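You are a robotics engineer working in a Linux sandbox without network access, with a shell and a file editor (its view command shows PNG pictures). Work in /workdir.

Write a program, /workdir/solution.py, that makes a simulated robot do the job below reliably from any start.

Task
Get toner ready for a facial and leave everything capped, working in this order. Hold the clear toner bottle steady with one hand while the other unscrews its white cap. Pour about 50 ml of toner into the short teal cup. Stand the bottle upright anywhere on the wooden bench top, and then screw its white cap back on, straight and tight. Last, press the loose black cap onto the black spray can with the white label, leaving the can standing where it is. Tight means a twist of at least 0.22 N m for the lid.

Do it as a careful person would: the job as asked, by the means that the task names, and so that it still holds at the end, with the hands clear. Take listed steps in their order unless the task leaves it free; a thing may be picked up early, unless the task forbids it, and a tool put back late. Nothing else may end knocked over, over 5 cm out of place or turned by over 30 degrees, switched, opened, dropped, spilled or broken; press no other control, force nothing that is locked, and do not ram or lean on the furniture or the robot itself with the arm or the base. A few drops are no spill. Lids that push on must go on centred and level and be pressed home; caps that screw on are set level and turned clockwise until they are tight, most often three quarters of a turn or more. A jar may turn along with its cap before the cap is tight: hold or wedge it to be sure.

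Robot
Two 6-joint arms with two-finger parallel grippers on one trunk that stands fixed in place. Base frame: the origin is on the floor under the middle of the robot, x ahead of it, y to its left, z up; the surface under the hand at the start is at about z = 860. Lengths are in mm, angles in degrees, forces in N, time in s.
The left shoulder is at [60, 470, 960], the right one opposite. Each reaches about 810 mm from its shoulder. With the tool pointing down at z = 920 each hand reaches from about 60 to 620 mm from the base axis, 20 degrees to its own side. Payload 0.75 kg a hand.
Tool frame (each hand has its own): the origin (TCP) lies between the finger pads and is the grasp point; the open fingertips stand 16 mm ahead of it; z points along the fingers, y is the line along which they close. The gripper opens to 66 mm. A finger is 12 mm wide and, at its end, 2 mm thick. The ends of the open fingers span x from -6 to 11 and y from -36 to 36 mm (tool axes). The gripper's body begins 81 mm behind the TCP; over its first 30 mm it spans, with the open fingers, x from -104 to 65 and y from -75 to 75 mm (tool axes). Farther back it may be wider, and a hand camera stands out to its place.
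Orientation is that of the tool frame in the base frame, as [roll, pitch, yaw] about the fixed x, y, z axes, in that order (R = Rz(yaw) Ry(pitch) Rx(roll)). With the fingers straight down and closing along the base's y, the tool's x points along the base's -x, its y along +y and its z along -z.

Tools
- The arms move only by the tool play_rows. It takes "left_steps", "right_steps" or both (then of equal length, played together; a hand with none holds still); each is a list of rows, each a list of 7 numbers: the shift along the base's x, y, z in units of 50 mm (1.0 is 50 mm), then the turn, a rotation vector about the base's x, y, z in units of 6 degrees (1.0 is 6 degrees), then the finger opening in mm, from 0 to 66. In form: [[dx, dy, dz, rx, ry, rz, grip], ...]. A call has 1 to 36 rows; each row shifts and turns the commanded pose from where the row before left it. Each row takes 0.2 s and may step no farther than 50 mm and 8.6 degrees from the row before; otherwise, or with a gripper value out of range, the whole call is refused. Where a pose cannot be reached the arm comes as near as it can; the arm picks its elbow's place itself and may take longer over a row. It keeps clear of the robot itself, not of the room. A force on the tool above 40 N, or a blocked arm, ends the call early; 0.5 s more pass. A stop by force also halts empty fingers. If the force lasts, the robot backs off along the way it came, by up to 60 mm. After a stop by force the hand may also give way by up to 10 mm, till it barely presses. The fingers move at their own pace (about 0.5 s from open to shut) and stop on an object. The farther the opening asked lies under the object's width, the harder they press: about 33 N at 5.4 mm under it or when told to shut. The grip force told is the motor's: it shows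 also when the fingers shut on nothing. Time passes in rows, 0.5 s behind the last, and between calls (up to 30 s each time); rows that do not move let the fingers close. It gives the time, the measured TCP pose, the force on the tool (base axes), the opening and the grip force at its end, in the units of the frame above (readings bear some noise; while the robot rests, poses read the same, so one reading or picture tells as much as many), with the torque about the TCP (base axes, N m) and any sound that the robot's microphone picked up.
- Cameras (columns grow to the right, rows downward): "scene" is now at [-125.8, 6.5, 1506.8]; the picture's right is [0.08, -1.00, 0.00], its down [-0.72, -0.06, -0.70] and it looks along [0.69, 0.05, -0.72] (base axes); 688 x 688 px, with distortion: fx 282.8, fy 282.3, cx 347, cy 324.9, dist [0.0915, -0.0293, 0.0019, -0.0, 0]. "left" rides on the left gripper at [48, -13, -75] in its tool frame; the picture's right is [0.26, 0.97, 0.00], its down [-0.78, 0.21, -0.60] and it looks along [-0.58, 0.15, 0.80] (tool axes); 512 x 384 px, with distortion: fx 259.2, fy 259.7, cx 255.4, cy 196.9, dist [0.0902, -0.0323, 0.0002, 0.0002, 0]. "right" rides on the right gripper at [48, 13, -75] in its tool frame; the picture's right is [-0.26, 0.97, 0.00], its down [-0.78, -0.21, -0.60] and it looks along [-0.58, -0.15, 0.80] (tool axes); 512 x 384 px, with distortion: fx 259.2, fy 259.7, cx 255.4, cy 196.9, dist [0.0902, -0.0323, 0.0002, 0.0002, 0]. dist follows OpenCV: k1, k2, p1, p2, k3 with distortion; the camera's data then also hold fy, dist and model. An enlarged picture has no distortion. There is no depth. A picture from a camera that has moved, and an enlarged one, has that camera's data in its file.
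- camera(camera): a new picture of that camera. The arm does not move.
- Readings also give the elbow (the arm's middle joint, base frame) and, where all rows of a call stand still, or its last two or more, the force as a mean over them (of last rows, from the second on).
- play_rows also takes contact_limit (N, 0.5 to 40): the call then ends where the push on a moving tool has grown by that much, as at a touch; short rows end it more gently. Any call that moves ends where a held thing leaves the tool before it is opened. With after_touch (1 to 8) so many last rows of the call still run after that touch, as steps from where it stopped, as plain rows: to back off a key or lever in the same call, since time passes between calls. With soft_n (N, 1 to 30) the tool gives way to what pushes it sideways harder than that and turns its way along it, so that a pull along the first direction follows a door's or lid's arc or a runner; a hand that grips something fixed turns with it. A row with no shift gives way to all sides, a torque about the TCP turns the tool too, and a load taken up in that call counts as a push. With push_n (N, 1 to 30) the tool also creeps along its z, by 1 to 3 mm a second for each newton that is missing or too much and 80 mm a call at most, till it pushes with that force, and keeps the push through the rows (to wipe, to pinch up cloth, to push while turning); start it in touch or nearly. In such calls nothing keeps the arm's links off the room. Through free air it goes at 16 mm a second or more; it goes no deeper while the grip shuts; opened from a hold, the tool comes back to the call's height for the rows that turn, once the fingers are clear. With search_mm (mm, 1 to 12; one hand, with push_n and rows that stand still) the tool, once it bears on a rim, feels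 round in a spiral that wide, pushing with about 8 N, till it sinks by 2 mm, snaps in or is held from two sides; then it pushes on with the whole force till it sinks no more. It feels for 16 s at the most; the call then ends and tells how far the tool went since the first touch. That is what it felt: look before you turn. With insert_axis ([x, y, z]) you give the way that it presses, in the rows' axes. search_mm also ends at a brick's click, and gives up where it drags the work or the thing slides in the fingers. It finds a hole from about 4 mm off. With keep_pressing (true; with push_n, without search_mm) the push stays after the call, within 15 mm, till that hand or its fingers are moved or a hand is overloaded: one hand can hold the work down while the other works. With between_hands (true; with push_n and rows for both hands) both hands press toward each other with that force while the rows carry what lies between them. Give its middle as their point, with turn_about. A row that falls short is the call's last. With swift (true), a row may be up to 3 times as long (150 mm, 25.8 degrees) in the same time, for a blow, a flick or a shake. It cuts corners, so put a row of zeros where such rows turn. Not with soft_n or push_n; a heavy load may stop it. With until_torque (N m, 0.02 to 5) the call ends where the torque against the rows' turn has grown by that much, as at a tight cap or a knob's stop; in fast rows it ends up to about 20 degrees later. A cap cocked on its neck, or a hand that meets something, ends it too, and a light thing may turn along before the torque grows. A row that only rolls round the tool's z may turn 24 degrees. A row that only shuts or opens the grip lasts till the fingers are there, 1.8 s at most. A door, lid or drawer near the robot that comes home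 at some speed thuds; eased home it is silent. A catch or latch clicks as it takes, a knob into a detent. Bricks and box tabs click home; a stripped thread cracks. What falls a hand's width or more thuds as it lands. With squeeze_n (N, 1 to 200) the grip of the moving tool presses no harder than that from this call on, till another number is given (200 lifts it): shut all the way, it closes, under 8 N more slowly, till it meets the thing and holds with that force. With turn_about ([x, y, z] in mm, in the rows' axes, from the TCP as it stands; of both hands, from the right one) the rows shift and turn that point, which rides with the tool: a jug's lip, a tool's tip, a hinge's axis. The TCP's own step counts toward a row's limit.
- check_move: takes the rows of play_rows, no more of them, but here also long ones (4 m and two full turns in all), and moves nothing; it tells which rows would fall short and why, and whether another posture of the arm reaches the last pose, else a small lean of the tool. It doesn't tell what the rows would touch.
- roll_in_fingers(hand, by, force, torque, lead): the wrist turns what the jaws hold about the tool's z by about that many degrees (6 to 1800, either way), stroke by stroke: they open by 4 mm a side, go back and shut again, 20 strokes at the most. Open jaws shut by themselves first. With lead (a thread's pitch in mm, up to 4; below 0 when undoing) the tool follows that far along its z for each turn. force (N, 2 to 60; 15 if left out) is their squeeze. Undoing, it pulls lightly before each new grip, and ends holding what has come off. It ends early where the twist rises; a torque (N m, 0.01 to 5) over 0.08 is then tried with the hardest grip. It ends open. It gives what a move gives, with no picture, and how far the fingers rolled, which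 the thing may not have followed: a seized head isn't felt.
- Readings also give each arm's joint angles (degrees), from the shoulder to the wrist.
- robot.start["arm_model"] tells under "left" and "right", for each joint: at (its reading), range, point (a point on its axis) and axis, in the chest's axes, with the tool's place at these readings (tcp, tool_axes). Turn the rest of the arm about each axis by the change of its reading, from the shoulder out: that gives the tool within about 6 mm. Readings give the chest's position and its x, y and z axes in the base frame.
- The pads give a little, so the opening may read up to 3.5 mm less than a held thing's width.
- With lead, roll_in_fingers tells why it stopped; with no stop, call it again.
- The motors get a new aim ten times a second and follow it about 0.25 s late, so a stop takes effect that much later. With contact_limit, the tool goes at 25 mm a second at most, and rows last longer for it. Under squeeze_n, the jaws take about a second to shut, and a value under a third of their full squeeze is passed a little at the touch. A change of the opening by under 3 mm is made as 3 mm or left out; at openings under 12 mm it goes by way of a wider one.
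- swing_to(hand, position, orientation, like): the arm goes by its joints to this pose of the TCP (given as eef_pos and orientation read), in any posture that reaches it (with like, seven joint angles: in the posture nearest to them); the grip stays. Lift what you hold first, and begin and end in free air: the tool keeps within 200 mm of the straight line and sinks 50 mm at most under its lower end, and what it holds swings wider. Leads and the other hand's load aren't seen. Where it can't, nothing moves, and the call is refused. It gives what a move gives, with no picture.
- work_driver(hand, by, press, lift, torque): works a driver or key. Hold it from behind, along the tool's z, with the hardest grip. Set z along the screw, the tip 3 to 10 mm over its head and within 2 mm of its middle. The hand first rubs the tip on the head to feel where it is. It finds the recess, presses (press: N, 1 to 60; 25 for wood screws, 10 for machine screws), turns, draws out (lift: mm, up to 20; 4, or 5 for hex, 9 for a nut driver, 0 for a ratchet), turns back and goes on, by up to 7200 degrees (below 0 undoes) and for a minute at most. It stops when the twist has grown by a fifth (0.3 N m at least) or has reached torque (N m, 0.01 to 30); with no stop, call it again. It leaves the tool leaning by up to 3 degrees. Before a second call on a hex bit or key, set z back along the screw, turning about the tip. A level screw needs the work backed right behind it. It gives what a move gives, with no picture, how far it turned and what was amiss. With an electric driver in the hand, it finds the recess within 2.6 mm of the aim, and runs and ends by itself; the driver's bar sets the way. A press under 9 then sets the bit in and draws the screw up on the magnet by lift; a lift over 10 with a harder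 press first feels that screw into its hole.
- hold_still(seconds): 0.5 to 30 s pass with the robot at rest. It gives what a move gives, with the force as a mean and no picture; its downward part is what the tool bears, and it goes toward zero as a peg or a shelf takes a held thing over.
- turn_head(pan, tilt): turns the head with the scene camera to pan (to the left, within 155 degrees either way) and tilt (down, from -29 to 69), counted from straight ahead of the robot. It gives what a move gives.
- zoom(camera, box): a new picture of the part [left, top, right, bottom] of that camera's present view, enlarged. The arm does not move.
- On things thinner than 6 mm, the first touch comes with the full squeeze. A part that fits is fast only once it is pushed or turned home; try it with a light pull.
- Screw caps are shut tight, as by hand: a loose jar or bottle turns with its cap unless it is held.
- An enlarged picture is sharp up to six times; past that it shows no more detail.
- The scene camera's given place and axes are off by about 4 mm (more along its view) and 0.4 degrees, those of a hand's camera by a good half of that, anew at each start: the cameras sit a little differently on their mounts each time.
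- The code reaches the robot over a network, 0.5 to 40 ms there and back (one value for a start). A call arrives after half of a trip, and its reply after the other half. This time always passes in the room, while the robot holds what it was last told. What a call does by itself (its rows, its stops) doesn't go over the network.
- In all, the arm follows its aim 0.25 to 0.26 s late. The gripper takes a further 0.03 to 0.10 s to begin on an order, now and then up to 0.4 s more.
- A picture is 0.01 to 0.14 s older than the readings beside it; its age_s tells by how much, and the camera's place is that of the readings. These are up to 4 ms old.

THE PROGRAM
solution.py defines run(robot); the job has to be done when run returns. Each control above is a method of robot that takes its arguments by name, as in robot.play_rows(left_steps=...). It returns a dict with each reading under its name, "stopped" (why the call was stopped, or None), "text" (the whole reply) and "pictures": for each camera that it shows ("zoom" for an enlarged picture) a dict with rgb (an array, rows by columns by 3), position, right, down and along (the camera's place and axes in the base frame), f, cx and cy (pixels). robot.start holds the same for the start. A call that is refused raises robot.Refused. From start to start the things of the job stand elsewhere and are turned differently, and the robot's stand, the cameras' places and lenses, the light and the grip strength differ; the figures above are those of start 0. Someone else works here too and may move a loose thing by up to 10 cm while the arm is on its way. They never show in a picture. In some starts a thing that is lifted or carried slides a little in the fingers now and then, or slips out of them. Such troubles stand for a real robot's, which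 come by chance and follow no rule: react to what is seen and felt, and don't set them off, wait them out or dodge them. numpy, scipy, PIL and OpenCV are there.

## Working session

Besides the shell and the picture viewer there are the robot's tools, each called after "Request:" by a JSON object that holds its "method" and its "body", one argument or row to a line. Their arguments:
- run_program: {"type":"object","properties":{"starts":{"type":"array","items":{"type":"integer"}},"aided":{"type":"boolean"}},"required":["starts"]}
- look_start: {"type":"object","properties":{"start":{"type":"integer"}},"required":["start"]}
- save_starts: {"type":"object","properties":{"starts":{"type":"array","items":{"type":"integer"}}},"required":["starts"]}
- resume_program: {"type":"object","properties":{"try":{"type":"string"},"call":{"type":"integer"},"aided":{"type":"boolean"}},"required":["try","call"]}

Start 0 reads:
t: 0.0
left_eef_pos: [306.2, 179.5, 1137.2]
left_orientation: [179.6, -0.3, 179.9]
left_contact_force: [0.6, 0.3, 0.5]
left_torque: [0.06, -0.01, -0.01]
left_grip_width: 66.0
left_finger_force: 0.1
left_joint angles: [49.7, 6.9, 0.0, 66.4, 0.0, 107.2, 49.6]
left_elbow: [122.0, 397.1, 1251.1]
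right_eef_pos: [279.4, -78.1, 1135.6]
right_orientation: [-179.3, -0.4, -179.9]
right_contact_force: [-1.7, -0.7, -1.3]
right_torque: [0.04, 0.0, 0.04]
right_grip_width: 66.0
right_finger_force: 0.1
right_joint angles: [60.7, 25.1, 0.0, 39.5, 0.1, 116.2, 60.6]
right_elbow: [147.8, -312.0, 1206.0]
chest position: [-0.2, 0.2, 960.0]
chest axes: [[1.0, -0.0002, 0.0], [0.0002, 1.0, 0.0], [0.0, 0.0, 1.0]]
head pan, tilt: [4.5, 45.9]
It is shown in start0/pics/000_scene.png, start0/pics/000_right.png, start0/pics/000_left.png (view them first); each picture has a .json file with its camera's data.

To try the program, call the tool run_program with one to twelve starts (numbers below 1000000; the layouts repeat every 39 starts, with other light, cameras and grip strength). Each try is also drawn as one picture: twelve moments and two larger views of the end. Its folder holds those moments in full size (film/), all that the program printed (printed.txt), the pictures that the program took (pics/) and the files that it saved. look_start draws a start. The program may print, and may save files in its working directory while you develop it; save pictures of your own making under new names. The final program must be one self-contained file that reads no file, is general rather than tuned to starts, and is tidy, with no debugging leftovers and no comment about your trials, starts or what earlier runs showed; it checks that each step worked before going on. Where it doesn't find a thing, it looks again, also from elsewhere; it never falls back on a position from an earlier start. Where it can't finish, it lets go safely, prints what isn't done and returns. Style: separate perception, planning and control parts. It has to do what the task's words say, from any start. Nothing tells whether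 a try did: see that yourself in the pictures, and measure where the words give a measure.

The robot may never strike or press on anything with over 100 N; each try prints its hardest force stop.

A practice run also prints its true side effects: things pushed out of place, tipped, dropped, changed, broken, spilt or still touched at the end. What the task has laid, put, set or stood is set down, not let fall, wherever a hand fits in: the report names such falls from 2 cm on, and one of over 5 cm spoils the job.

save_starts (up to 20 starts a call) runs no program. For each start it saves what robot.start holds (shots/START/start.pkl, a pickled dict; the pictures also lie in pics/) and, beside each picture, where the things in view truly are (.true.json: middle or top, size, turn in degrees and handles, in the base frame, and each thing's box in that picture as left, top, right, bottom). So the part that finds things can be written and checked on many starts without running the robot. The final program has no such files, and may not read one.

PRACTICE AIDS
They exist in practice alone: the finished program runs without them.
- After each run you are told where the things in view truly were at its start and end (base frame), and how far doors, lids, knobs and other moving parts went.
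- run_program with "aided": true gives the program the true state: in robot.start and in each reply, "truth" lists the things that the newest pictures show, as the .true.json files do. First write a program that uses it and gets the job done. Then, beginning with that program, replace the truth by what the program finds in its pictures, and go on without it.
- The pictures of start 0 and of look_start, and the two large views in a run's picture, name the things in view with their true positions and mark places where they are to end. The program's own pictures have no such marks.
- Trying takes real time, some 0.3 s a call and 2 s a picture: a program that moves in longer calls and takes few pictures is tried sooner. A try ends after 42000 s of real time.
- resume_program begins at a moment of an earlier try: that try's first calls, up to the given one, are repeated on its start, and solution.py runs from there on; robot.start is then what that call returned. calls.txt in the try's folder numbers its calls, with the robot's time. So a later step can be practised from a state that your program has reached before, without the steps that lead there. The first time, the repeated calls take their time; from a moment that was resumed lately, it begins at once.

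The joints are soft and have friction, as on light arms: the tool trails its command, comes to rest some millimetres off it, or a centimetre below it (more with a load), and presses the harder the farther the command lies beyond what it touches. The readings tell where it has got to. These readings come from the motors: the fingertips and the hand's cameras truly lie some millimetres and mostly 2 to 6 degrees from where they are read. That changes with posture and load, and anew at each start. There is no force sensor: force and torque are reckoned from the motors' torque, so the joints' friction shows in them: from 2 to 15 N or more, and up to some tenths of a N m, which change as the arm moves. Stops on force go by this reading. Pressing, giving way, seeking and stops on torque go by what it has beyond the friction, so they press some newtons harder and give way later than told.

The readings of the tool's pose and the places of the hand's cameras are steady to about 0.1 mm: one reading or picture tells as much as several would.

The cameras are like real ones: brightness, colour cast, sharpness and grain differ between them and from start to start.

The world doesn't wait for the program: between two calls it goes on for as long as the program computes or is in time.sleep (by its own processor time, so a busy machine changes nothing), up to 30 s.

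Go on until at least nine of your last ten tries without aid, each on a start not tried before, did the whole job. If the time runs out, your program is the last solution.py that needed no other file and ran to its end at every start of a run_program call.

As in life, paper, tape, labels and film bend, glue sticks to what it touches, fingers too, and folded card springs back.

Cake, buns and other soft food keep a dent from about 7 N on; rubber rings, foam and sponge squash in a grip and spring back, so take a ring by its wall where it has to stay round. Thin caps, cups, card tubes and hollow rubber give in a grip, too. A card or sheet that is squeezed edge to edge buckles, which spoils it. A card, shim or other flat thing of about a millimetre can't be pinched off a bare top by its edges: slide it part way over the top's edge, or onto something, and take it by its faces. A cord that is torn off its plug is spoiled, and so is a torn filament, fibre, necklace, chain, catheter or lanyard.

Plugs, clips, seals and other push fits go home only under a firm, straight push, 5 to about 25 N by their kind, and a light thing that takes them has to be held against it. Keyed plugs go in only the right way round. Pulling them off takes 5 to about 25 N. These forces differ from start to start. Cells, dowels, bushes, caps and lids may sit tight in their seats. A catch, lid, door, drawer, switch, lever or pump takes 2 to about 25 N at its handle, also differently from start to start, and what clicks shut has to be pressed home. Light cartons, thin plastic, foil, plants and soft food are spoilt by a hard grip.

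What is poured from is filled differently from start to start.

```bash
cd /workdir; ls -laR . | head -50; cat start0/pics/*.json; nproc; free -g; python3 -c "import numpy, scipy, cv2, PIL; print(numpy.__version__, scipy.__version__, cv2.__version__, PIL.__version__)"; pip list 2>/dev/null
```

```text
.:
total 16
drwxr-xr-x  4 agent agent 4096 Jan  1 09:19 .
drwxr-xr-x 22 root  root  4096 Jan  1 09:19 ..
drwxr-xr-x  2 agent agent 4096 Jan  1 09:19 pics
drwxr-xr-x  3 agent agent 4096 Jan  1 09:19 start0

./pics:
total 8
drwxr-xr-x 2 agent agent 4096 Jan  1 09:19 .
drwxr-xr-x 4 agent agent 4096 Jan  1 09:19 ..

./start0:
total 12
drwxr-xr-x 3 agent agent 4096 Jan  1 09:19 .
drwxr-xr-x 4 agent agent 4096 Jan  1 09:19 ..
drwxr-xr-x 2 agent agent 4096 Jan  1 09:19 pics

./start0/pics:
total 1228
drwxr-xr-x 2 agent agent   4096 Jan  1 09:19 .
drwxr-xr-x 3 agent agent   4096 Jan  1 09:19 ..
-rw-r--r-- 1 agent agent    274 Jan  1  1970 000_left.json
-rw-r--r-- 1 agent agent 267893 Jan  1  1970 000_left.png
-rw-r--r-- 1 agent agent    273 Jan  1  1970 000_right.json
-rw-r--r-- 1 agent agent 260757 Jan  1  1970 000_right.png
-rw-r--r-- 1 agent agent    270 Jan  1  1970 000_scene.json
-rw-r--r-- 1 agent agent 700665 Jan  1  1970 000_scene.png
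{"position": [258.9, 166.1, 1211.6], "right": [-0.2543, 0.9671, 0.0078], "down": [0.7783, 0.1999, 0.5952], "along": [0.5741, 0.1575, -0.8036], "f": 259.2, "cx": 255.4, "cy": 196.9, "fy": 259.7, "dist": [0.0902, -0.0323, 0.0002, 0.0002, 0], "model": "radial", "age_s": 0.019}{"position": [232.0, -64.4, 1211.1], "right": [0.254, 0.9672, -0.0126], "down": [0.7799, -0.1971, 0.594], "along": [0.572, -0.1607, -0.8044], "f": 259.2, "cx": 255.4, "cy": 196.9, "fy": 259.7, "dist": [0.0902, -0.0323, 0.0002, 0.0002, 0], "model": "radial", "age_s": 0.017}{"position": [-125.8, 6.5, 1506.8], "right": [0.079, -0.9969, 0.0], "down": [-0.7161, -0.0567, -0.6957], "along": [0.6935, 0.0549, -0.7183], "f": 282.8, "cx": 347.0, "cy": 324.9, "fy": 282.3, "dist": [0.0915, -0.0293, 0.0019, -0.0, 0], "model": "radial", "age_s": 0.052}2
               total        used        free      shared  buff/cache   available
Mem:               3           0           3           0           0           3
Swap:              0           0           0
2.3.5 1.16.1 4.12.0 12.3.0
```

View /workdir/start0/pics/000_scene.png

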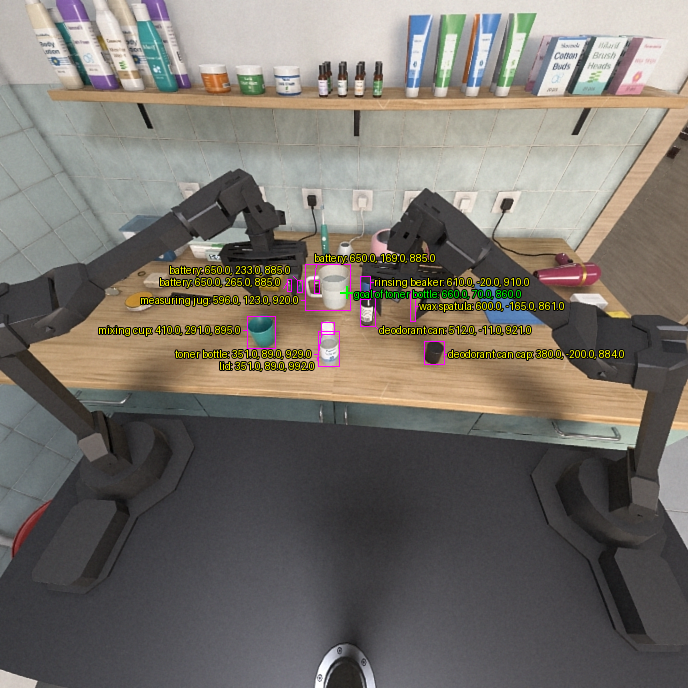

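View /workdir/start0/pics/000_left.png

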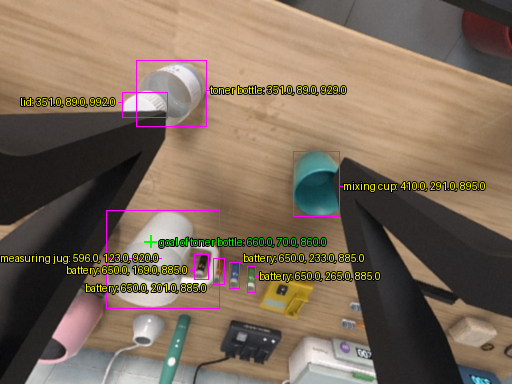

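View /workdir/start0/pics/000_right.png

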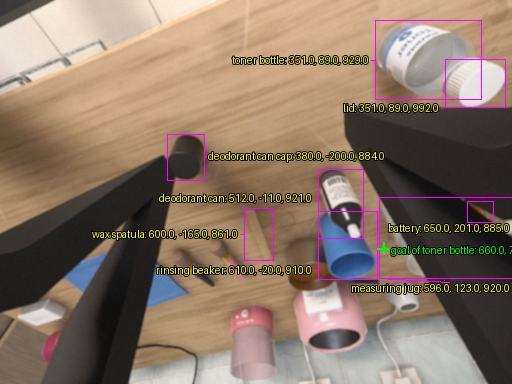

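Request:
{"method": "save_starts", "body": {
  "starts": [0,1,2,3,4,5,6,7,8,9,10,11,12,13,14,15,16,17,18,19]
}}

```text
shots/0: start.pkl, pics/000_scene.true.json, pics/000_right.true.json, pics/000_left.true.json
shots/1: start.pkl, pics/000_scene.true.json, pics/000_right.true.json, pics/000_left.true.json
shots/2: start.pkl, pics/000_scene.true.json, pics/000_right.true.json, pics/000_left.true.json
shots/3: start.pkl, pics/000_scene.true.json, pics/000_right.true.json, pics/000_left.true.json
shots/4: start.pkl, pics/000_scene.true.json, pics/000_right.true.json, pics/000_left.true.json
shots/5: start.pkl, pics/000_scene.true.json, pics/000_right.true.json, pics/000_left.true.json
shots/6: start.pkl, pics/000_scene.true.json, pics/000_right.true.json, pics/000_left.true.json
shots/7: start.pkl, pics/000_scene.true.json, pics/000_right.true.json, pics/000_left.true.json
shots/8: start.pkl, pics/000_scene.true.json, pics/000_right.true.json, pics/000_left.true.json
shots/9: start.pkl, pics/000_scene.true.json, pics/000_right.true.json, pics/000_left.true.json
shots/10: start.pkl, pics/000_scene.true.json, pics/000_right.true.json, pics/000_left.true.json
shots/11: start.pkl, pics/000_scene.true.json, pics/000_right.true.json, pics/000_left.true.json
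shots/12: start.pkl, pics/000_scene.true.json, pics/000_right.true.json, pics/000_left.true.json
shots/13: start.pkl, pics/000_scene.true.json, pics/000_right.true.json, pics/000_left.true.json
shots/14: start.pkl, pics/000_scene.true.json, pics/000_right.true.json, pics/000_left.true.json
shots/15: start.pkl, pics/000_scene.true.json, pics/000_right.true.json, pics/000_left.true.json
shots/16: start.pkl, pics/000_scene.true.json, pics/000_right.true.json, pics/000_left.true.json
shots/17: start.pkl, pics/000_scene.true.json, pics/000_right.true.json, pics/000_left.true.json
shots/18: start.pkl, pics/000_scene.true.json, pics/000_right.true.json, pics/000_left.true.json
shots/19: start.pkl, pics/000_scene.true.json, pics/000_right.true.json, pics/000_left.true.json
```

```bash
cd /workdir; ls -R shots/0; cat shots/0/pics/000_scene.true.json; echo; python3 -c "
import pickle, numpy as np
d=pickle.load(open('shots/0/start.pkl','rb'))
def show(d,p=''):
    for k,v in d.items():
        if isinstance(v,dict): print(p,k); show(v,p+'   ')
        elif isinstance(v,np.ndarray): print(p,k,v.shape,v.dtype)
        else: print(p,k,repr(v))
show(d)
"
```

```text
shots/0:
pics
start.pkl

shots/0/pics:
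000_left.json
000_left.png
000_left.true.json
000_right.json
000_right.png
000_right.true.json
000_scene.json
000_scene.png
000_scene.true.json
{"time_s": 0.0, "things": [{"name": "toner bottle", "centre": [351.0, 89.0, 929.0], "size": [50.0, 50.0, 138.0], "yaw": -66.0, "tilt": 0, "foot_top_z": [860.0, 998.0], "box": [318, 331, 339, 366]}, {"name": "mixing cup", "centre": [410.0, 291.0, 895.0], "size": [72.0, 68.0, 70.0], "yaw": -123.0, "tilt": 0, "foot_top_z": [860.0, 930.0], "box": [247, 316, 275, 348]}, {"name": "care bench top", "top": [660.0, 70.0, 860.0], "size": [1780.0, 819.0], "yaw": -90.0}, {"name": "deodorant can", "centre": [512.0, -11.0, 921.0], "size": [44.0, 44.0, 122.0], "yaw": 147.0, "tilt": 0, "foot_top_z": [860.0, 982.0], "box": [360, 291, 375, 326]}, {"name": "lid", "centre": [351.0, 89.0, 992.0], "size": [30.0, 30.0, 18.0], "yaw": -66.0, "tilt": 0, "foot_top_z": [983.0, 1001.0], "box": [321, 322, 334, 334]}, {"name": "deodorant can cap", "centre": [380.0, -200.0, 884.0], "size": [44.0, 44.0, 49.0], "yaw": -90.0, "tilt": 0, "foot_top_z": [860.0, 909.0], "box": [424, 341, 444, 364]}, {"name": "measuring jug", "centre": [596.0, 123.0, 920.0], "size": [146.0, 100.0, 120.0], "yaw": -80.0, "tilt": 0, "foot_top_z": [860.0, 980.0], "handles": [[585.0, 187.0, 932.0]], "box": [305, 264, 350, 310]}, {"name": "rinsing beaker", "centre": [610.0, -20.0, 910.0], "size": [72.0, 68.0, 100.0], "yaw": -90.0, "tilt": 0, "foot_top_z": [860.0, 960.0], "box": [360, 276, 370, 299]}, {"name": "battery", "centre": [650.0, 169.0, 885.0], "size": [14.0, 14.0, 50.0], "yaw": -90.0, "tilt": 0, "foot_top_z": [860.0, 910.0], "box": [314, 280, 319, 293]}, {"name": "battery", "centre": [650.0, 201.0, 885.0], "size": [14.0, 14.0, 50.0], "yaw": -90.0, "tilt": 0, "foot_top_z": [860.0, 910.0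]}, {"name": "wax spatula", "centre": [600.0, -165.0, 861.0], "size": [18.0, 150.0, 3.0], "yaw": -94.0, "tilt": 0, "foot_top_z": [860.0, 863.0], "box": [410, 291, 415, 321]}, {"name": "battery", "centre": [650.0, 233.0, 885.0], "size": [14.0, 14.0, 50.0], "yaw": -90.0, "tilt": 0, "foot_top_z": [860.0, 910.0], "box": [297, 280, 302, 292]}, {"name": "battery", "centre": [650.0, 265.0, 885.0], "size": [14.0, 14.0, 50.0], "yaw": -90.0, "tilt": 0, "foot_top_z": [860.0, 910.0], "box": [287, 279, 291, 291]}]}
 stopped None
 text 't: 0.0\nleft_eef_pos: [306.2, 179.5, 1137.2]\nleft_orientation: [179.6, -0.3, 179.9]\nleft_contact_force: [0.6, 0.3, 0.5]\nleft_torque: [0.06, -0.01, -0.01]\nleft_grip_width: 66.0\nleft_finger_force: 0.1\nleft_joint angles: [49.7, 6.9, 0.0, 66.4, 0.0, 107.2, 49.6]\nleft_elbow: [122.0, 397.1, 1251.1]\nright_eef_pos: [279.4, -78.1, 1135.6]\nright_orientation: [-179.3, -0.4, -179.9]\nright_contact_force: [-1.7, -0.7, -1.3]\nright_torque: [0.04, 0.0, 0.04]\nright_grip_width: 66.0\nright_finger_force: 0.1\nright_joint angles: [60.7, 25.1, 0.0, 39.5, 0.1, 116.2, 60.6]\nright_elbow: [147.8, -312.0, 1206.0]\nchest position: [-0.2, 0.2, 960.0]\nchest axes: [[1.0, -0.0002, 0.0], [0.0002, 1.0, 0.0], [0.0, 0.0, 1.0]]\nhead pan, tilt: [4.5, 45.9]'
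 t 0.0
 left_eef_pos [306.2, 179.5, 1137.2]
 left_orientation [179.6, -0.3, 179.9]
 left_contact_force [0.6, 0.3, 0.5]
 left_torque [0.06, -0.01, -0.01]
 left_grip_width 66.0
 left_finger_force 0.1
 left_joint angles [49.7, 6.9, 0.0, 66.4, 0.0, 107.2, 49.6]
 left_elbow [122.0, 397.1, 1251.1]
 right_eef_pos [279.4, -78.1, 1135.6]
 right_orientation [-179.3, -0.4, -179.9]
 right_contact_force [-1.7, -0.7, -1.3]
 right_torque [0.04, 0.0, 0.04]
 right_grip_width 66.0
 right_finger_force 0.1
 right_joint angles [60.7, 25.1, 0.0, 39.5, 0.1, 116.2, 60.6]
 right_elbow [147.8, -312.0, 1206.0]
 chest position [-0.2, 0.2, 960.0]
 chest axes [[1.0, -0.0002, 0.0], [0.0002, 1.0, 0.0], [0.0, 0.0, 1.0]]
 head pan, tilt [4.5, 45.9]
 pictures
    scene
       position (3,) float64
       right (3,) float64
       down (3,) float64
       along (3,) float64
       f 282.8
       cx 347.0
       cy 324.9
       fy 282.3
       dist (5,) float64
       model 'radial'
       age_s 0.052
       rgb (688, 688, 3) uint8
    right
       position (3,) float64
       right (3,) float64
       down (3,) float64
       along (3,) float64
       f 259.2
       cx 255.4
       cy 196.9
       fy 259.7
       dist (5,) float64
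       model 'radial'
       age_s 0.017
       rgb (384, 512, 3) uint8
    left
       position (3,) float64
       right (3,) float64
       down (3,) float64
       along (3,) float64
       f 259.2
       cx 255.4
       cy 196.9
       fy 259.7
       dist (5,) float64
       model 'radial'
       age_s 0.019
       rgb (384, 512, 3) uint8
 arm_model
    left
       at [49.73, 6.88, 0.0, 66.44, -0.02, 107.17, 49.57]
       range [[-175.0, 175.0], [-104.0, 70.0], [0.0, 0.0], [2.0, 178.0], [-175.0, 175.0], [-105.0, 126.0], [-175.0, 175.0]]
       point [[60.0, 470.0, -48.0], [60.0, 470.0, 0.0], [60.0, 470.0, 0.0], [121.5, 397.5, 290.7], [245.3, 251.3, 348.1], [307.2, 178.2, 376.8], [306.7, 178.9, 272.1]]
       axis [[0.0, 0.0, -1.0], [0.763, 0.6464, 0.0], [0.0, 0.0, 0.0], [0.763, 0.6464, 0.0], [-0.6192, 0.7309, -0.287], [0.763, 0.6465, 0.0004], [0.0053, -0.0068, 1.0]]
       slides [False, False, False, False, False, False, False]
       tcp [306.2, 179.5, 177.1]
       tool_axes [[-1.0, 0.0019, 0.0045], [0.0019, 1.0, 0.0068], [-0.0045, 0.0068, -1.0]]
    right
       at [60.74, 25.08, 0.0, 39.5, 0.07, 116.23, 60.63]
       range [[-175.0, 175.0], [-104.0, 70.0], [0.0, 0.0], [2.0, 178.0], [-175.0, 175.0], [-105.0, 126.0], [-175.0, 175.0]]
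       point [[60.0, -470.0, -48.1], [60.0, -470.0, 0.0], [60.0, -470.0, 0.0], [148.5, -312.0, 246.5], [236.8, -154.4, 332.4], [281.0, -75.7, 375.3], [280.1, -76.9, 270.6]]
       axis [[0.0, 0.0, 1.0], [-0.8724, 0.4888, 0.0], [0.0, 0.0, 0.0], [-0.8724, 0.4888, 0.0], [0.4415, 0.7879, 0.4294], [-0.8727, 0.4883, 0.0012], [-0.0079, -0.0117, -0.9999]]
       slides [False, False, False, False, False, False, False]
       tcp [279.5, -78.0, 175.6]
       tool_axes [[-1.0, -0.0015, 0.0071], [-0.0016, 0.9999, -0.0117], [-0.0071, -0.0117, -0.9999]]
```

Request:
{"method": "save_starts", "body": {
  "starts": [20,21,22,23,24,25,26,27,28,29,30,31,32,33,34,35,36,37,38]
}}

```text
shots/20: start.pkl, pics/000_scene.true.json, pics/000_right.true.json, pics/000_left.true.json
shots/21: start.pkl, pics/000_scene.true.json, pics/000_right.true.json, pics/000_left.true.json
shots/22: start.pkl, pics/000_scene.true.json, pics/000_right.true.json, pics/000_left.true.json
shots/23: start.pkl, pics/000_scene.true.json, pics/000_right.true.json, pics/000_left.true.json
shots/24: start.pkl, pics/000_scene.true.json, pics/000_right.true.json, pics/000_left.true.json
shots/25: start.pkl, pics/000_scene.true.json, pics/000_right.true.json, pics/000_left.true.json
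shots/26: start.pkl, pics/000_scene.true.json, pics/000_right.true.json, pics/000_left.true.json
shots/27: start.pkl, pics/000_scene.true.json, pics/000_right.true.json, pics/000_left.true.json
shots/28: start.pkl, pics/000_scene.true.json, pics/000_right.true.json, pics/000_left.true.json
shots/29: start.pkl, pics/000_scene.true.json, pics/000_right.true.json, pics/000_left.true.json
shots/30: start.pkl, pics/000_scene.true.json, pics/000_right.true.json, pics/000_left.true.json
shots/31: start.pkl, pics/000_scene.true.json, pics/000_right.true.json, pics/000_left.true.json
shots/32: start.pkl, pics/000_scene.true.json, pics/000_right.true.json, pics/000_left.true.json
shots/33: start.pkl, pics/000_scene.true.json, pics/000_right.true.json, pics/000_left.true.json
shots/34: start.pkl, pics/000_scene.true.json, pics/000_right.true.json, pics/000_left.true.json
shots/35: start.pkl, pics/000_scene.true.json, pics/000_right.true.json, pics/000_left.true.json
shots/36: start.pkl, pics/000_scene.true.json, pics/000_right.true.json, pics/000_left.true.json
shots/37: start.pkl, pics/000_scene.true.json, pics/000_right.true.json, pics/000_left.true.json
shots/38: start.pkl, pics/000_scene.true.json, pics/000_right.true.json, pics/000_left.true.json
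```

```bash
cd /workdir; python3 -c "
import json,pickle,glob,os
for s in range(39):
    if not os.path.exists(f'shots/{s}'): continue
    T={}
    for c in ['scene','left','right']:
        for t in json.load(open(f'shots/{s}/pics/000_{c}.true.json'))['things']:
            T.setdefault((t['name'],tuple(t.get('centre',t.get('top')))),t)
    d=pickle.load(open(f'shots/{s}/start.pkl','rb'))
    print(s,'L',d['left_eef_pos'],'R',d['right_eef_pos'],'head',d['head pan, tilt'],'chest',d['chest position'])
    for (n,c),t in T.items():
        if n in('battery',): continue
        print('    ',n,c,t['size'],t['yaw'])
"
```

```text
0 L [306.2, 179.5, 1137.2] R [279.4, -78.1, 1135.6] head [4.5, 45.9] chest [-0.2, 0.2, 960.0]
     toner bottle (351.0, 89.0, 929.0) [50.0, 50.0, 138.0] -66.0
     mixing cup (410.0, 291.0, 895.0) [72.0, 68.0, 70.0] -123.0
     care bench top (660.0, 70.0, 860.0) [1780.0, 819.0] -90.0
     deodorant can (512.0, -11.0, 921.0) [44.0, 44.0, 122.0] 147.0
     lid (351.0, 89.0, 992.0) [30.0, 30.0, 18.0] -66.0
     deodorant can cap (380.0, -200.0, 884.0) [44.0, 44.0, 49.0] -90.0
     measuring jug (596.0, 123.0, 920.0) [146.0, 100.0, 120.0] -80.0
     rinsing beaker (610.0, -20.0, 910.0) [72.0, 68.0, 100.0] -90.0
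     wax spatula (600.0, -165.0, 861.0) [18.0, 150.0, 3.0] -94.0
1 L [260.3, 128.3, 1137.0] R [276.4, -89.6, 1136.0] head [7.4, 37.2] chest [0.1, -0.1, 960.0]
     toner bottle (343.0, 37.0, 929.0) [50.0, 50.0, 138.0] 26.0
     mixing cup (534.0, 366.0, 895.0) [72.0, 68.0, 70.0] 109.0
     care bench top (710.0, 120.0, 860.0) [1780.0, 819.0] -90.0
     deodorant can (491.0, -76.0, 921.0) [44.0, 44.0, 122.0] -136.0
     lid (343.0, 37.0, 992.0) [30.0, 30.0, 18.0] 26.0
     deodorant can cap (430.0, -150.0, 884.0) [44.0, 44.0, 49.0] -90.0
     measuring jug (646.0, 173.0, 920.0) [146.0, 100.0, 120.0] -80.0
2 L [296.7, 194.1, 1136.6] R [300.6, -470.5, 1158.3] head [17.0, 50.2] chest [0.1, 0.1, 960.0]
     toner bottle (336.0, 114.0, 929.0) [50.0, 50.0, 138.0] 137.0
     mixing cup (401.0, 425.0, 895.0) [72.0, 68.0, 70.0] 139.0
     deodorant can (367.0, -35.0, 921.0) [44.0, 44.0, 122.0] 56.0
     lid (336.0, 114.0, 992.0) [30.0, 30.0, 18.0] 137.0
     measuring jug (596.0, 173.0, 920.0) [146.0, 100.0, 120.0] -80.0
     rinsing beaker (610.0, 30.0, 910.0) [72.0, 68.0, 100.0] -90.0
     deodorant can cap (380.0, -150.0, 884.0) [44.0, 44.0, 49.0] -90.0Traceback (most recent call last):
  File "<string>", line 13, in <module>
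    print('    ',n,c,t['size'],t['yaw'])
                     ~^^^^^^^^
KeyError: 'size'
```

```bash
cd /workdir; mkdir -p dev; cat > dev/truth.py <<'E'
import json,pickle,glob,os
def truth(s):
    T={}
    for c in ['scene','left','right']:
        for t in json.load(open(f'/workdir/shots/{s}/pics/000_{c}.true.json'))['things']:
            T.setdefault(t['name'],t)
    return T
def start(s): return pickle.load(open(f'/workdir/shots/{s}/start.pkl','rb'))
E
cd dev; python3 -c "
from truth import *
names=set(); sizes=set()
for s in range(39):
    T=truth(s); d=start(s)
    names|=set(T)
    for n,t in T.items(): sizes.add((n,str(t.get('size'))))
    g=lambda n: [int(x) for x in T[n].get('centre',T[n].get('top'))[:2]] if n in T else None
    print(s,'bot',g('toner bottle'),'cup',g('mixing cup'),'can',g('deodorant can'),'cap',g('deodorant can cap'),'jug',g('measuring jug'),'bk',g('rinsing beaker'),'L',[int(x) for x in d['left_eef_pos']],'R',[int(x) for x in d['right_eef_pos']],d['head pan, tilt'], T['toner bottle']['centre'][2])
print(names); print(sorted(sizes))
"
```

```text
0 bot [351, 89] cup [410, 291] can [512, -11] cap [380, -200] jug [596, 123] bk [610, -20] L [306, 179, 1137] R [279, -78, 1135] [4.5, 45.9] 929.0
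1 bot [343, 37] cup [534, 366] can [491, -76] cap [430, -150] jug [646, 173] bk None L [260, 128, 1137] R [276, -89, 1136] [7.4, 37.2] 929.0
2 bot [336, 114] cup [401, 425] can [367, -35] cap [380, -150] jug [596, 173] bk [610, 30] L [296, 194, 1136] R [300, -470, 1158] [17.0, 50.2] 929.0
3 bot [382, 18] cup [545, 415] can [456, -57] cap [380, -150] jug [596, 173] bk [610, 30] L [299, 190, 1136] R [281, -71, 1135] [6.6, 54.2] 929.0
4 bot [481, 150] cup [444, 264] can [364, 12] cap [380, -150] jug [596, 173] bk [610, 30] L [302, 185, 1136] R [285, -54, 1134] [5.2, 52.3] 929.0
5 bot [446, 130] cup [354, 326] can [436, 17] cap [380, -150] jug [596, 173] bk [610, 30] L [286, 209, 1136] R [282, -65, 1135] [11.8, 38.6] 929.0
6 bot [357, 171] cup [602, 412] can [504, 82] cap None jug [646, 223] bk None L [312, 279, 1137] R [300, -470, 1158] [8.0, 47.0] 929.0
7 bot [291, 43] cup [402, 399] can [513, 18] cap [380, -150] jug [596, 173] bk [610, 30] L [295, 195, 1136] R [279, -78, 1135] [15.0, 49.6] 929.0
8 bot [382, 11] cup [545, 309] can [307, -38] cap [380, -200] jug [596, 123] bk [610, -20] L [268, 109, 1136] R [275, -91, 1136] [-1.2, 49.3] 929.0
9 bot [401, 0] cup [604, 396] can [361, -169] cap [430, -150] jug None bk None L [260, 128, 1137] R [265, -117, 1136] [9.7, 39.6] 929.0
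10 bot [330, 107] cup [435, 252] can [350, 35] cap [380, -150] jug [596, 173] bk [610, 30] L [302, 185, 1136] R [277, -84, 1135] [4.3, 47.2] 929.0
11 bot [348, 251] cup [500, 383] can [476, 61] cap None jug [596, 223] bk None L [269, 231, 1173] R [300, -470, 1158] [11.9, 38.7] 929.0
12 bot [324, 124] cup [351, 451] can [432, 161] cap None jug [596, 273] bk [610, 130] L [291, 300, 1165] R [300, -470, 1158] [-6.0, 53.2] 929.0
13 bot [355, 175] cup [488, 422] can [293, -13] cap [380, -50] jug [596, 273] bk [610, 130] L [317, 272, 1137] R [300, -470, 1158] [-8.0, 49.1] 929.0
14 bot [470, 48] cup [512, 272] can [561, 27] cap [430, -100] jug [646, 223] bk None L [287, 207, 1136] R [282, -65, 1135] [17.0, 41.0] 929.0
15 bot [454, 210] cup [400, 380] can [573, 31] cap [430, -150] jug [646, 173] bk None L [273, 225, 1137] R [301, -470, 1158] [13.9, 37.4] 929.0
16 bot [389, 15] cup [416, 238] can [557, -67] cap [380, -150] jug [596, 173] bk [610, 30] L [268, 112, 1160] R [275, -90, 1135] [9.3, 49.7] 929.0
17 bot [443, 89] cup [408, 331] can [385, 8] cap [380, -100] jug [596, 223] bk [610, 80] L [299, 189, 1136] R [300, -470, 1158] [10.4, 40.4] 929.0
18 bot [446, 71] cup [368, 408] can [370, 20] cap [430, -150] jug [646, 173] bk None L [287, 207, 1137] R [276, -87, 1136] [7.7, 44.7] 929.0
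19 bot [275, 181] cup [464, 439] can [492, 157] cap None jug [596, 273] bk None L [360, 449, 1137] R [300, -470, 1158] [-8.9, 44.7] 929.0
20 bot [399, 110] cup [535, 366] can [464, 22] cap [380, -100] jug [596, 223] bk [610, 80] L [316, 273, 1137] R [283, -65, 1135] [7.2, 50.4] 929.0
21 bot [325, 266] cup [312, 416] can [470, 92] cap None jug [596, 273] bk [610, 130] L [317, 369, 1137] R [300, -470, 1158] [-5.2, 36.1] 929.0
22 bot [302, 182] cup [369, 339] can [427, 50] cap [380, -150] jug [596, 173] bk None L [340, 304, 1138] R [300, -469, 1158] [15.1, 51.0] 929.0
23 bot [425, 265] cup [572, 338] can [479, -16] cap [380, -150] jug [596, 173] bk [610, 30] L [277, 220, 1137] R [300, -470, 1158] [14.2, 43.6] 929.0
24 bot [373, 184] cup [627, 331] can [424, 57] cap [430, -150] jug [646, 173] bk [660, 30] L [298, 190, 1136] R [284, -59, 1135] [1.3, 47.7] 929.0
25 bot [330, 25] cup [338, 179] can [435, -96] cap [380, -200] jug [596, 123] bk [610, -20] L [267, 113, 1136] R [273, -97, 1136] [7.3, 38.3] 929.0
26 bot [316, 267] cup [548, 460] can [386, 31] cap None jug [596, 223] bk None L [373, 452, 1137] R [300, -470, 1158] [9.7, 48.6] 929.0
27 bot [396, 188] cup [383, 299] can [456, 62] cap [380, -100] jug [596, 223] bk [610, 80] L [286, 209, 1137] R [300, -469, 1158] [6.5, 42.3] 929.0
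28 bot [333, 244] cup [519, 396] can [492, -140] cap [380, -150] jug [596, 173] bk [610, 30] L [294, 197, 1137] R [300, -470, 1158] [3.8, 43.9] 929.0
29 bot [371, 163] cup [557, 372] can [466, -96] cap [380, -150] jug [596, 173] bk [610, 30] L [280, 217, 1137] R [274, -93, 1135] [15.0, 44.2] 929.0
30 bot [325, -2] cup [459, 471] can [443, -38] cap [380, -150] jug [596, 173] bk [610, 30] L [260, 129, 1136] R [285, -55, 1137] [15.2, 46.1] 929.0
31 bot [471, 191] cup [520, 457] can [318, 15] cap None jug [596, 223] bk [610, 80] L [325, 304, 1137] R [300, -470, 1157] [11.4, 50.7] 929.0
32 bot [338, 190] cup [523, 435] can [460, -145] cap [380, -150] jug [596, 173] bk [610, 30] L [298, 191, 1136] R [300, -470, 1158] [5.8, 54.4] 929.0
33 bot [277, 138] cup [423, 197] can [296, -42] cap [380, -150] jug [596, 173] bk [610, 30] L [297, 194, 1137] R [276, -88, 1135] [11.8, 45.2] 929.0
34 bot [404, 76] cup [413, 370] can [304, -155] cap [380, -150] jug [596, 173] bk [610, 30] L [263, 121, 1136] R [280, -74, 1135] [17.2, 56.6] 929.0
35 bot [327, 189] cup [531, 325] can [499, -20] cap [430, -150] jug [646, 173] bk None L [278, 219, 1137] R [282, -69, 1135] [0.0, 50.0] 929.0
36 bot [283, 87] cup [477, 336] can [442, -65] cap [380, -200] jug [596, 123] bk [610, -20] L [300, 188, 1137] R [282, -67, 1135] [9.7, 40.9] 929.0
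37 bot [366, 170] cup [538, 336] can [549, -102] cap [380, -200] jug [596, 123] bk [610, -20] L [286, 209, 1137] R [285, -56, 1135] [5.7, 43.3] 929.0
38 bot [454, 33] cup [430, 251] can [377, -26] cap [380, -200] jug [596, 123] bk [610, -20] L [259, 132, 1136] R [262, -123, 1136] [10.6, 46.4] 929.0
{'deodorant can', 'toner bottle', 'wax spatula', 'face cloth', 'cleaning sponge', 'blush brush', 'right bench top drawer', 'comb', 'mixing cup', 'measuring jug', 'battery tester switch', 'battery tester', 'deodorant can cap', 'care bench top', 'lid', 'battery', 'rinsing beaker'}
[('battery', '[14.0, 14.0, 50.0]'), ('battery tester', '[85.0, 100.0, 33.0]'), ('battery tester switch', 'None'), ('blush brush', '[28.0, 141.0, 30.0]'), ('care bench top', '[1780.0, 819.0]'), ('cleaning sponge', 'None'), ('comb', '[160.0, 30.0, 4.0]'), ('deodorant can', '[44.0, 44.0, 122.0]'), ('deodorant can cap', '[44.0, 44.0, 49.0]'), ('face cloth', 'None'), ('lid', '[30.0, 30.0, 18.0]'), ('measuring jug', '[146.0, 100.0, 120.0]'), ('mixing cup', '[72.0, 68.0, 70.0]'), ('right bench top drawer', 'None'), ('rinsing beaker', '[72.0, 68.0, 100.0]'), ('toner bottle', '[50.0, 50.0, 138.0]'), ('wax spatula', '[18.0, 150.0, 3.0]')]
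```

```bash
cd /workdir/dev; python3 -c "
from truth import *
from PIL import Image, ImageDraw
for k in range(0,39,12):
    ims=[]
    W=Image.new('RGB',(4*440,3*330))
    for i,s in enumerate(range(k,min(k+12,39))):
        d=start(s); im=Image.fromarray(d['pictures']['scene']['rgb']).crop((124,150,564,480))
        ImageDraw.Draw(im).text((3,3),str(s),fill=(255,0,0))
        W.paste(im,((i%4)*440,(i//4)*330))
    W.save(f'm{k}.png')
"
```

```text
(no output)
```

View /workdir/dev/m0.png

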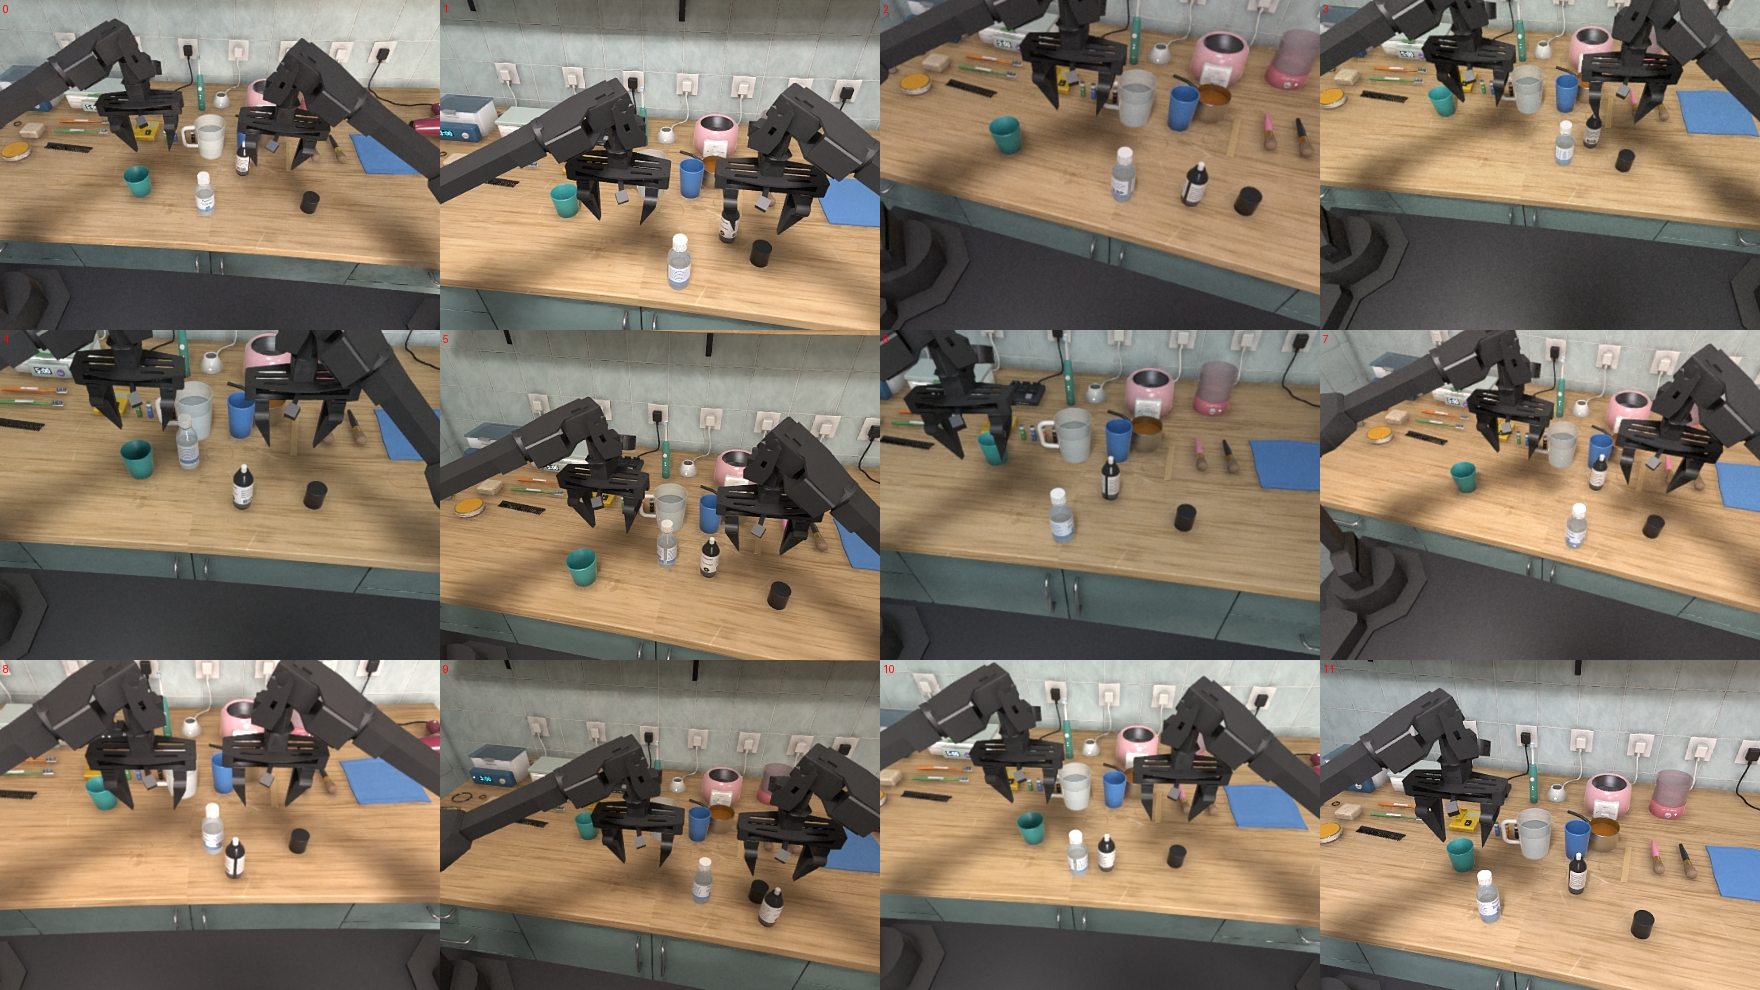

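View /workdir/dev/m12.png

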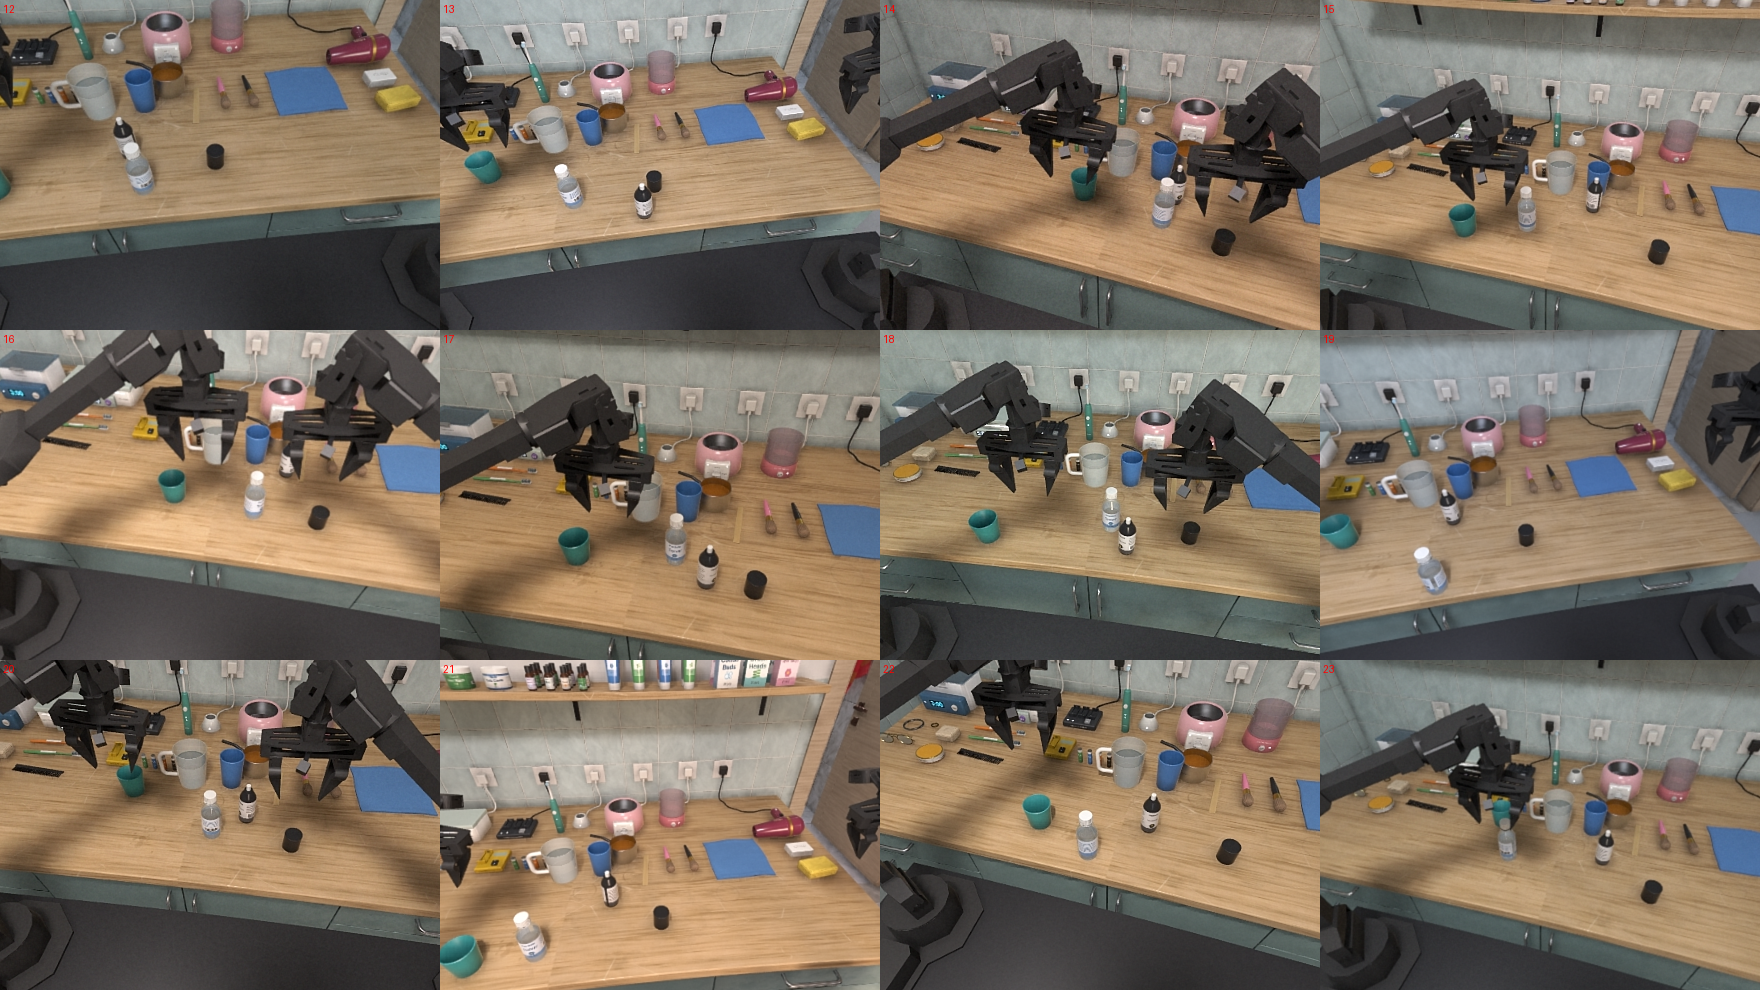

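```bash
cd /workdir; cat > solution.py <<'E'
import numpy as np, pickle, time, os
from scipy.spatial.transform import Rotation as Rot
def pose(r,h): return np.array(r[h+'_eef_pos']), Rot.from_euler('xyz',r[h+'_orientation'],degrees=True)
def proj(c,p):
    d=np.array(p)-c['position']; z=d@c['along']; x=d@c['right']/z; y=d@c['down']/z
    k=c.get('dist',[0]*5); r2=x*x+y*y; s=1+k[0]*r2+k[1]*r2*r2
    return c['cx']+c['f']*x*s, c['cy']+c['f']*y*s
def run(robot):
    print(os.getcwd(), os.listdir('.'))
    s=robot.start
    T={t['name']:t for t in s['truth']} if isinstance(s['truth'],list) else s['truth']
    print(s['truth'])
    r=robot.play_rows(left_steps=[[-0.2,0.6,0.1,0,0,0,66]]*10,right_steps=[[0,-0.6,0.1,0,0,0,66]]*10)
    print(r['text']); print(r.keys(), r['pictures'].keys())
    r=robot.camera(camera='scene'); print(r['text']); print(r.keys())
    c=r['pictures']['scene']
    for n in ['toner bottle','mixing cup','deodorant can','deodorant can cap']:
        u,v=proj(c,T[n]['centre'])
        z=robot.zoom(camera='scene',box=[u-40,v-40,u+40,v+40])
        print(z['text']); print({k:(v if k!='rgb' else v.shape) for k,v in z['pictures']['zoom'].items()})
    r=robot.play_rows(left_steps=[[0,0,0,0,0,0,66]]*2); print(r['text'])
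    r=robot.play_rows(left_steps=[[0,0,0,0,0,0,66]]*2); print(r['text'])
    r=robot.play_rows(left_steps=[[0,0,-.1,0,-1,0,66]]*15); print(r['text'])
    r=robot.check_move(left_steps=[[10,0,0,0,0,0,66]]); print(r['text'])
    r=robot.hold_still(seconds=1); print(r['text'])
    r=robot.camera(camera='scene'); c=r['pictures']['scene']
    u,v=proj(c,r.get('left_eef_pos',[200,480,1100]))
    z=robot.zoom(camera='scene',box=[max(0,u-100),v-100,max(0,u-100)+200,v+100])
E
```

```text
(no output)
```

Request:
{"method": "run_program", "body": {
  "starts": [0],
  "aided": true
}}

```text
start 0: the program ran to its end; ended at 9 s after 13 calls; force stops 0; side effects: none; picture: runs/003_start0/film.png
truly, at the start (base frame, mm): toner bottle middle [351.0, 89.0, 929.0], turned -66.0 degrees; mixing cup middle [410.0, 291.0, 895.0], turned -123.0 degrees; care bench top top [660.0, 70.0, 860.0], turned -90.0 degrees; deodorant can middle [512.0, -11.0, 921.0], turned 147.0 degrees; lid middle [351.0, 89.0, 992.0], turned -66.0 degrees; deodorant can cap middle [380.0, -200.0, 884.0], turned -90.0 degrees; measuring jug middle [596.0, 123.0, 920.0], turned -80.0 degrees; rinsing beaker middle [610.0, -20.0, 910.0], turned -90.0 degrees; battery middle [650.0, 169.0, 885.0], turned -90.0 degrees; battery middle [650.0, 201.0, 885.0], turned -90.0 degrees; wax spatula middle [600.0, -165.0, 861.0], turned -94.0 degrees; battery middle [650.0, 233.0, 885.0], turned -90.0 degrees; battery middle [650.0, 265.0, 885.0], turned -90.0 degrees
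truly, at the end (base frame, mm): toner bottle middle [351.0, 89.0, 929.0], turned -66.0 degrees; mixing cup middle [410.0, 291.0, 895.0], turned -123.0 degrees; deodorant can middle [512.0, -11.0, 921.0], turned 147.0 degrees; deodorant can cap middle [380.0, -200.0, 884.0], turned -90.0 degrees
2, 0.6, 119.5, -4.1]
left_elbow: [-52.2, 462.0, 1243.9]
right_eef_pos: [283.0, -379.1, 1188.1]
right_orientation: [180.0, -1.0, -180.0]
right_contact_force: [9.0, 4.5, 7.9]
right_mean force: [8.42, 5.16, 7.83]
right_torque: [0.07, -0.27, -0.03]
right_grip_width: 66.0
right_finger_force: 0.1
right_joint angles: [21.9, -16.8, 0.0, 82.5, 0.4, 115.2, 21.9]
right_elbow: [33.0, -481.0, 1264.2]
left joints allow a turn about the tool's z of: [170.0, -180.0]
chest position: [-0.2, 0.2, 960.0]
chest axes: [[1.0, 0.0, 0.0], [0.0, 1.0, 0.0], [0.0, 0.0, 1.0]]
head pan, tilt: [4.5, 45.9]
t: 7.2
left_eef_pos: [206.0, 481.5, 1153.6]
left_orientation: [-179.5, 49.5, 179.3]
left_contact_force: [-3.2, 2.2, 7.9]
left_torque: [-0.11, -0.01, -0.29]
left_grip_width: 66.0
left_finger_force: 0.2
left_joint angles: [-110.9, -65.3, 0.0, 126.6, 58.3, 124.3, -79.3]
left_elbow: [148.1, 239.1, 1139.9]
left hand out of reach, approached as far as the arm can: row 9 (row 9: joint 5 at its end (1 is at the shoulder); short by 4.0 mm and 5.0 degrees)
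right_eef_pos: [282.7, -379.3, 1187.9]
right_orientation: [-179.9, -1.0, -180.0]
right_contact_force: [7.7, 4.2, 6.3]
right_torque: [0.09, -0.25, -0.05]
right_grip_width: 66.0
right_finger_force: 0.0
right_joint angles: [21.8, -16.8, 0.0, 82.6, 0.4, 115.3, 21.9]
right_elbow: [32.0, -481.0, 1264.0]
left joints allow a turn about the tool's z of: [90.0, -250.0]
chest position: [-0.2, 0.2, 960.0]
chest axes: [[1.0, 0.0, 0.0], [0.0, 1.0, 0.0], [0.0, 0.0, 1.0]]
head pan, tilt: [4.5, 45.9]
left hand would fall short: row 1 (row 1: the arm can't take that pose from this posture; short by 496.0 mm and 0.0 degrees; another posture of the arm reaches the last pose)
t: 8.7
left_eef_pos: [205.8, 481.9, 1152.8]
left_orientation: [-179.3, 49.3, 179.8]
left_contact_force: [-3.6, 2.8, 8.0]
left_mean force: [-3.38, 1.99, 7.67]
left_torque: [-0.19, -0.04, -0.33]
left_grip_width: 66.0
left_finger_force: 0.0
left_joint angles: [-110.7, -65.3, 0.0, 126.7, 58.1, 124.0, -79.0]
left_elbow: [148.1, 238.1, 1139.9]
right_eef_pos: [282.7, -379.6, 1188.1]
right_orientation: [-179.9, -1.0, -180.0]
right_contact_force: [7.1, 4.2, 5.7]
right_mean force: [7.09, 4.17, 5.73]
right_torque: [0.05, -0.24, -0.03]
right_grip_width: 66.0
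right_finger_force: 0.0
right_joint angles: [21.8, -16.8, 0.0, 82.6, 0.4, 115.3, 21.9]
right_elbow: [32.0, -481.0, 1264.0]
chest position: [-0.2, 0.2, 960.0]
chest axes: [[1.0, 0.0, 0.0], [0.0, 1.0, 0.0], [0.0, 0.0, 1.0]]
head pan, tilt: [4.5, 45.9]
```

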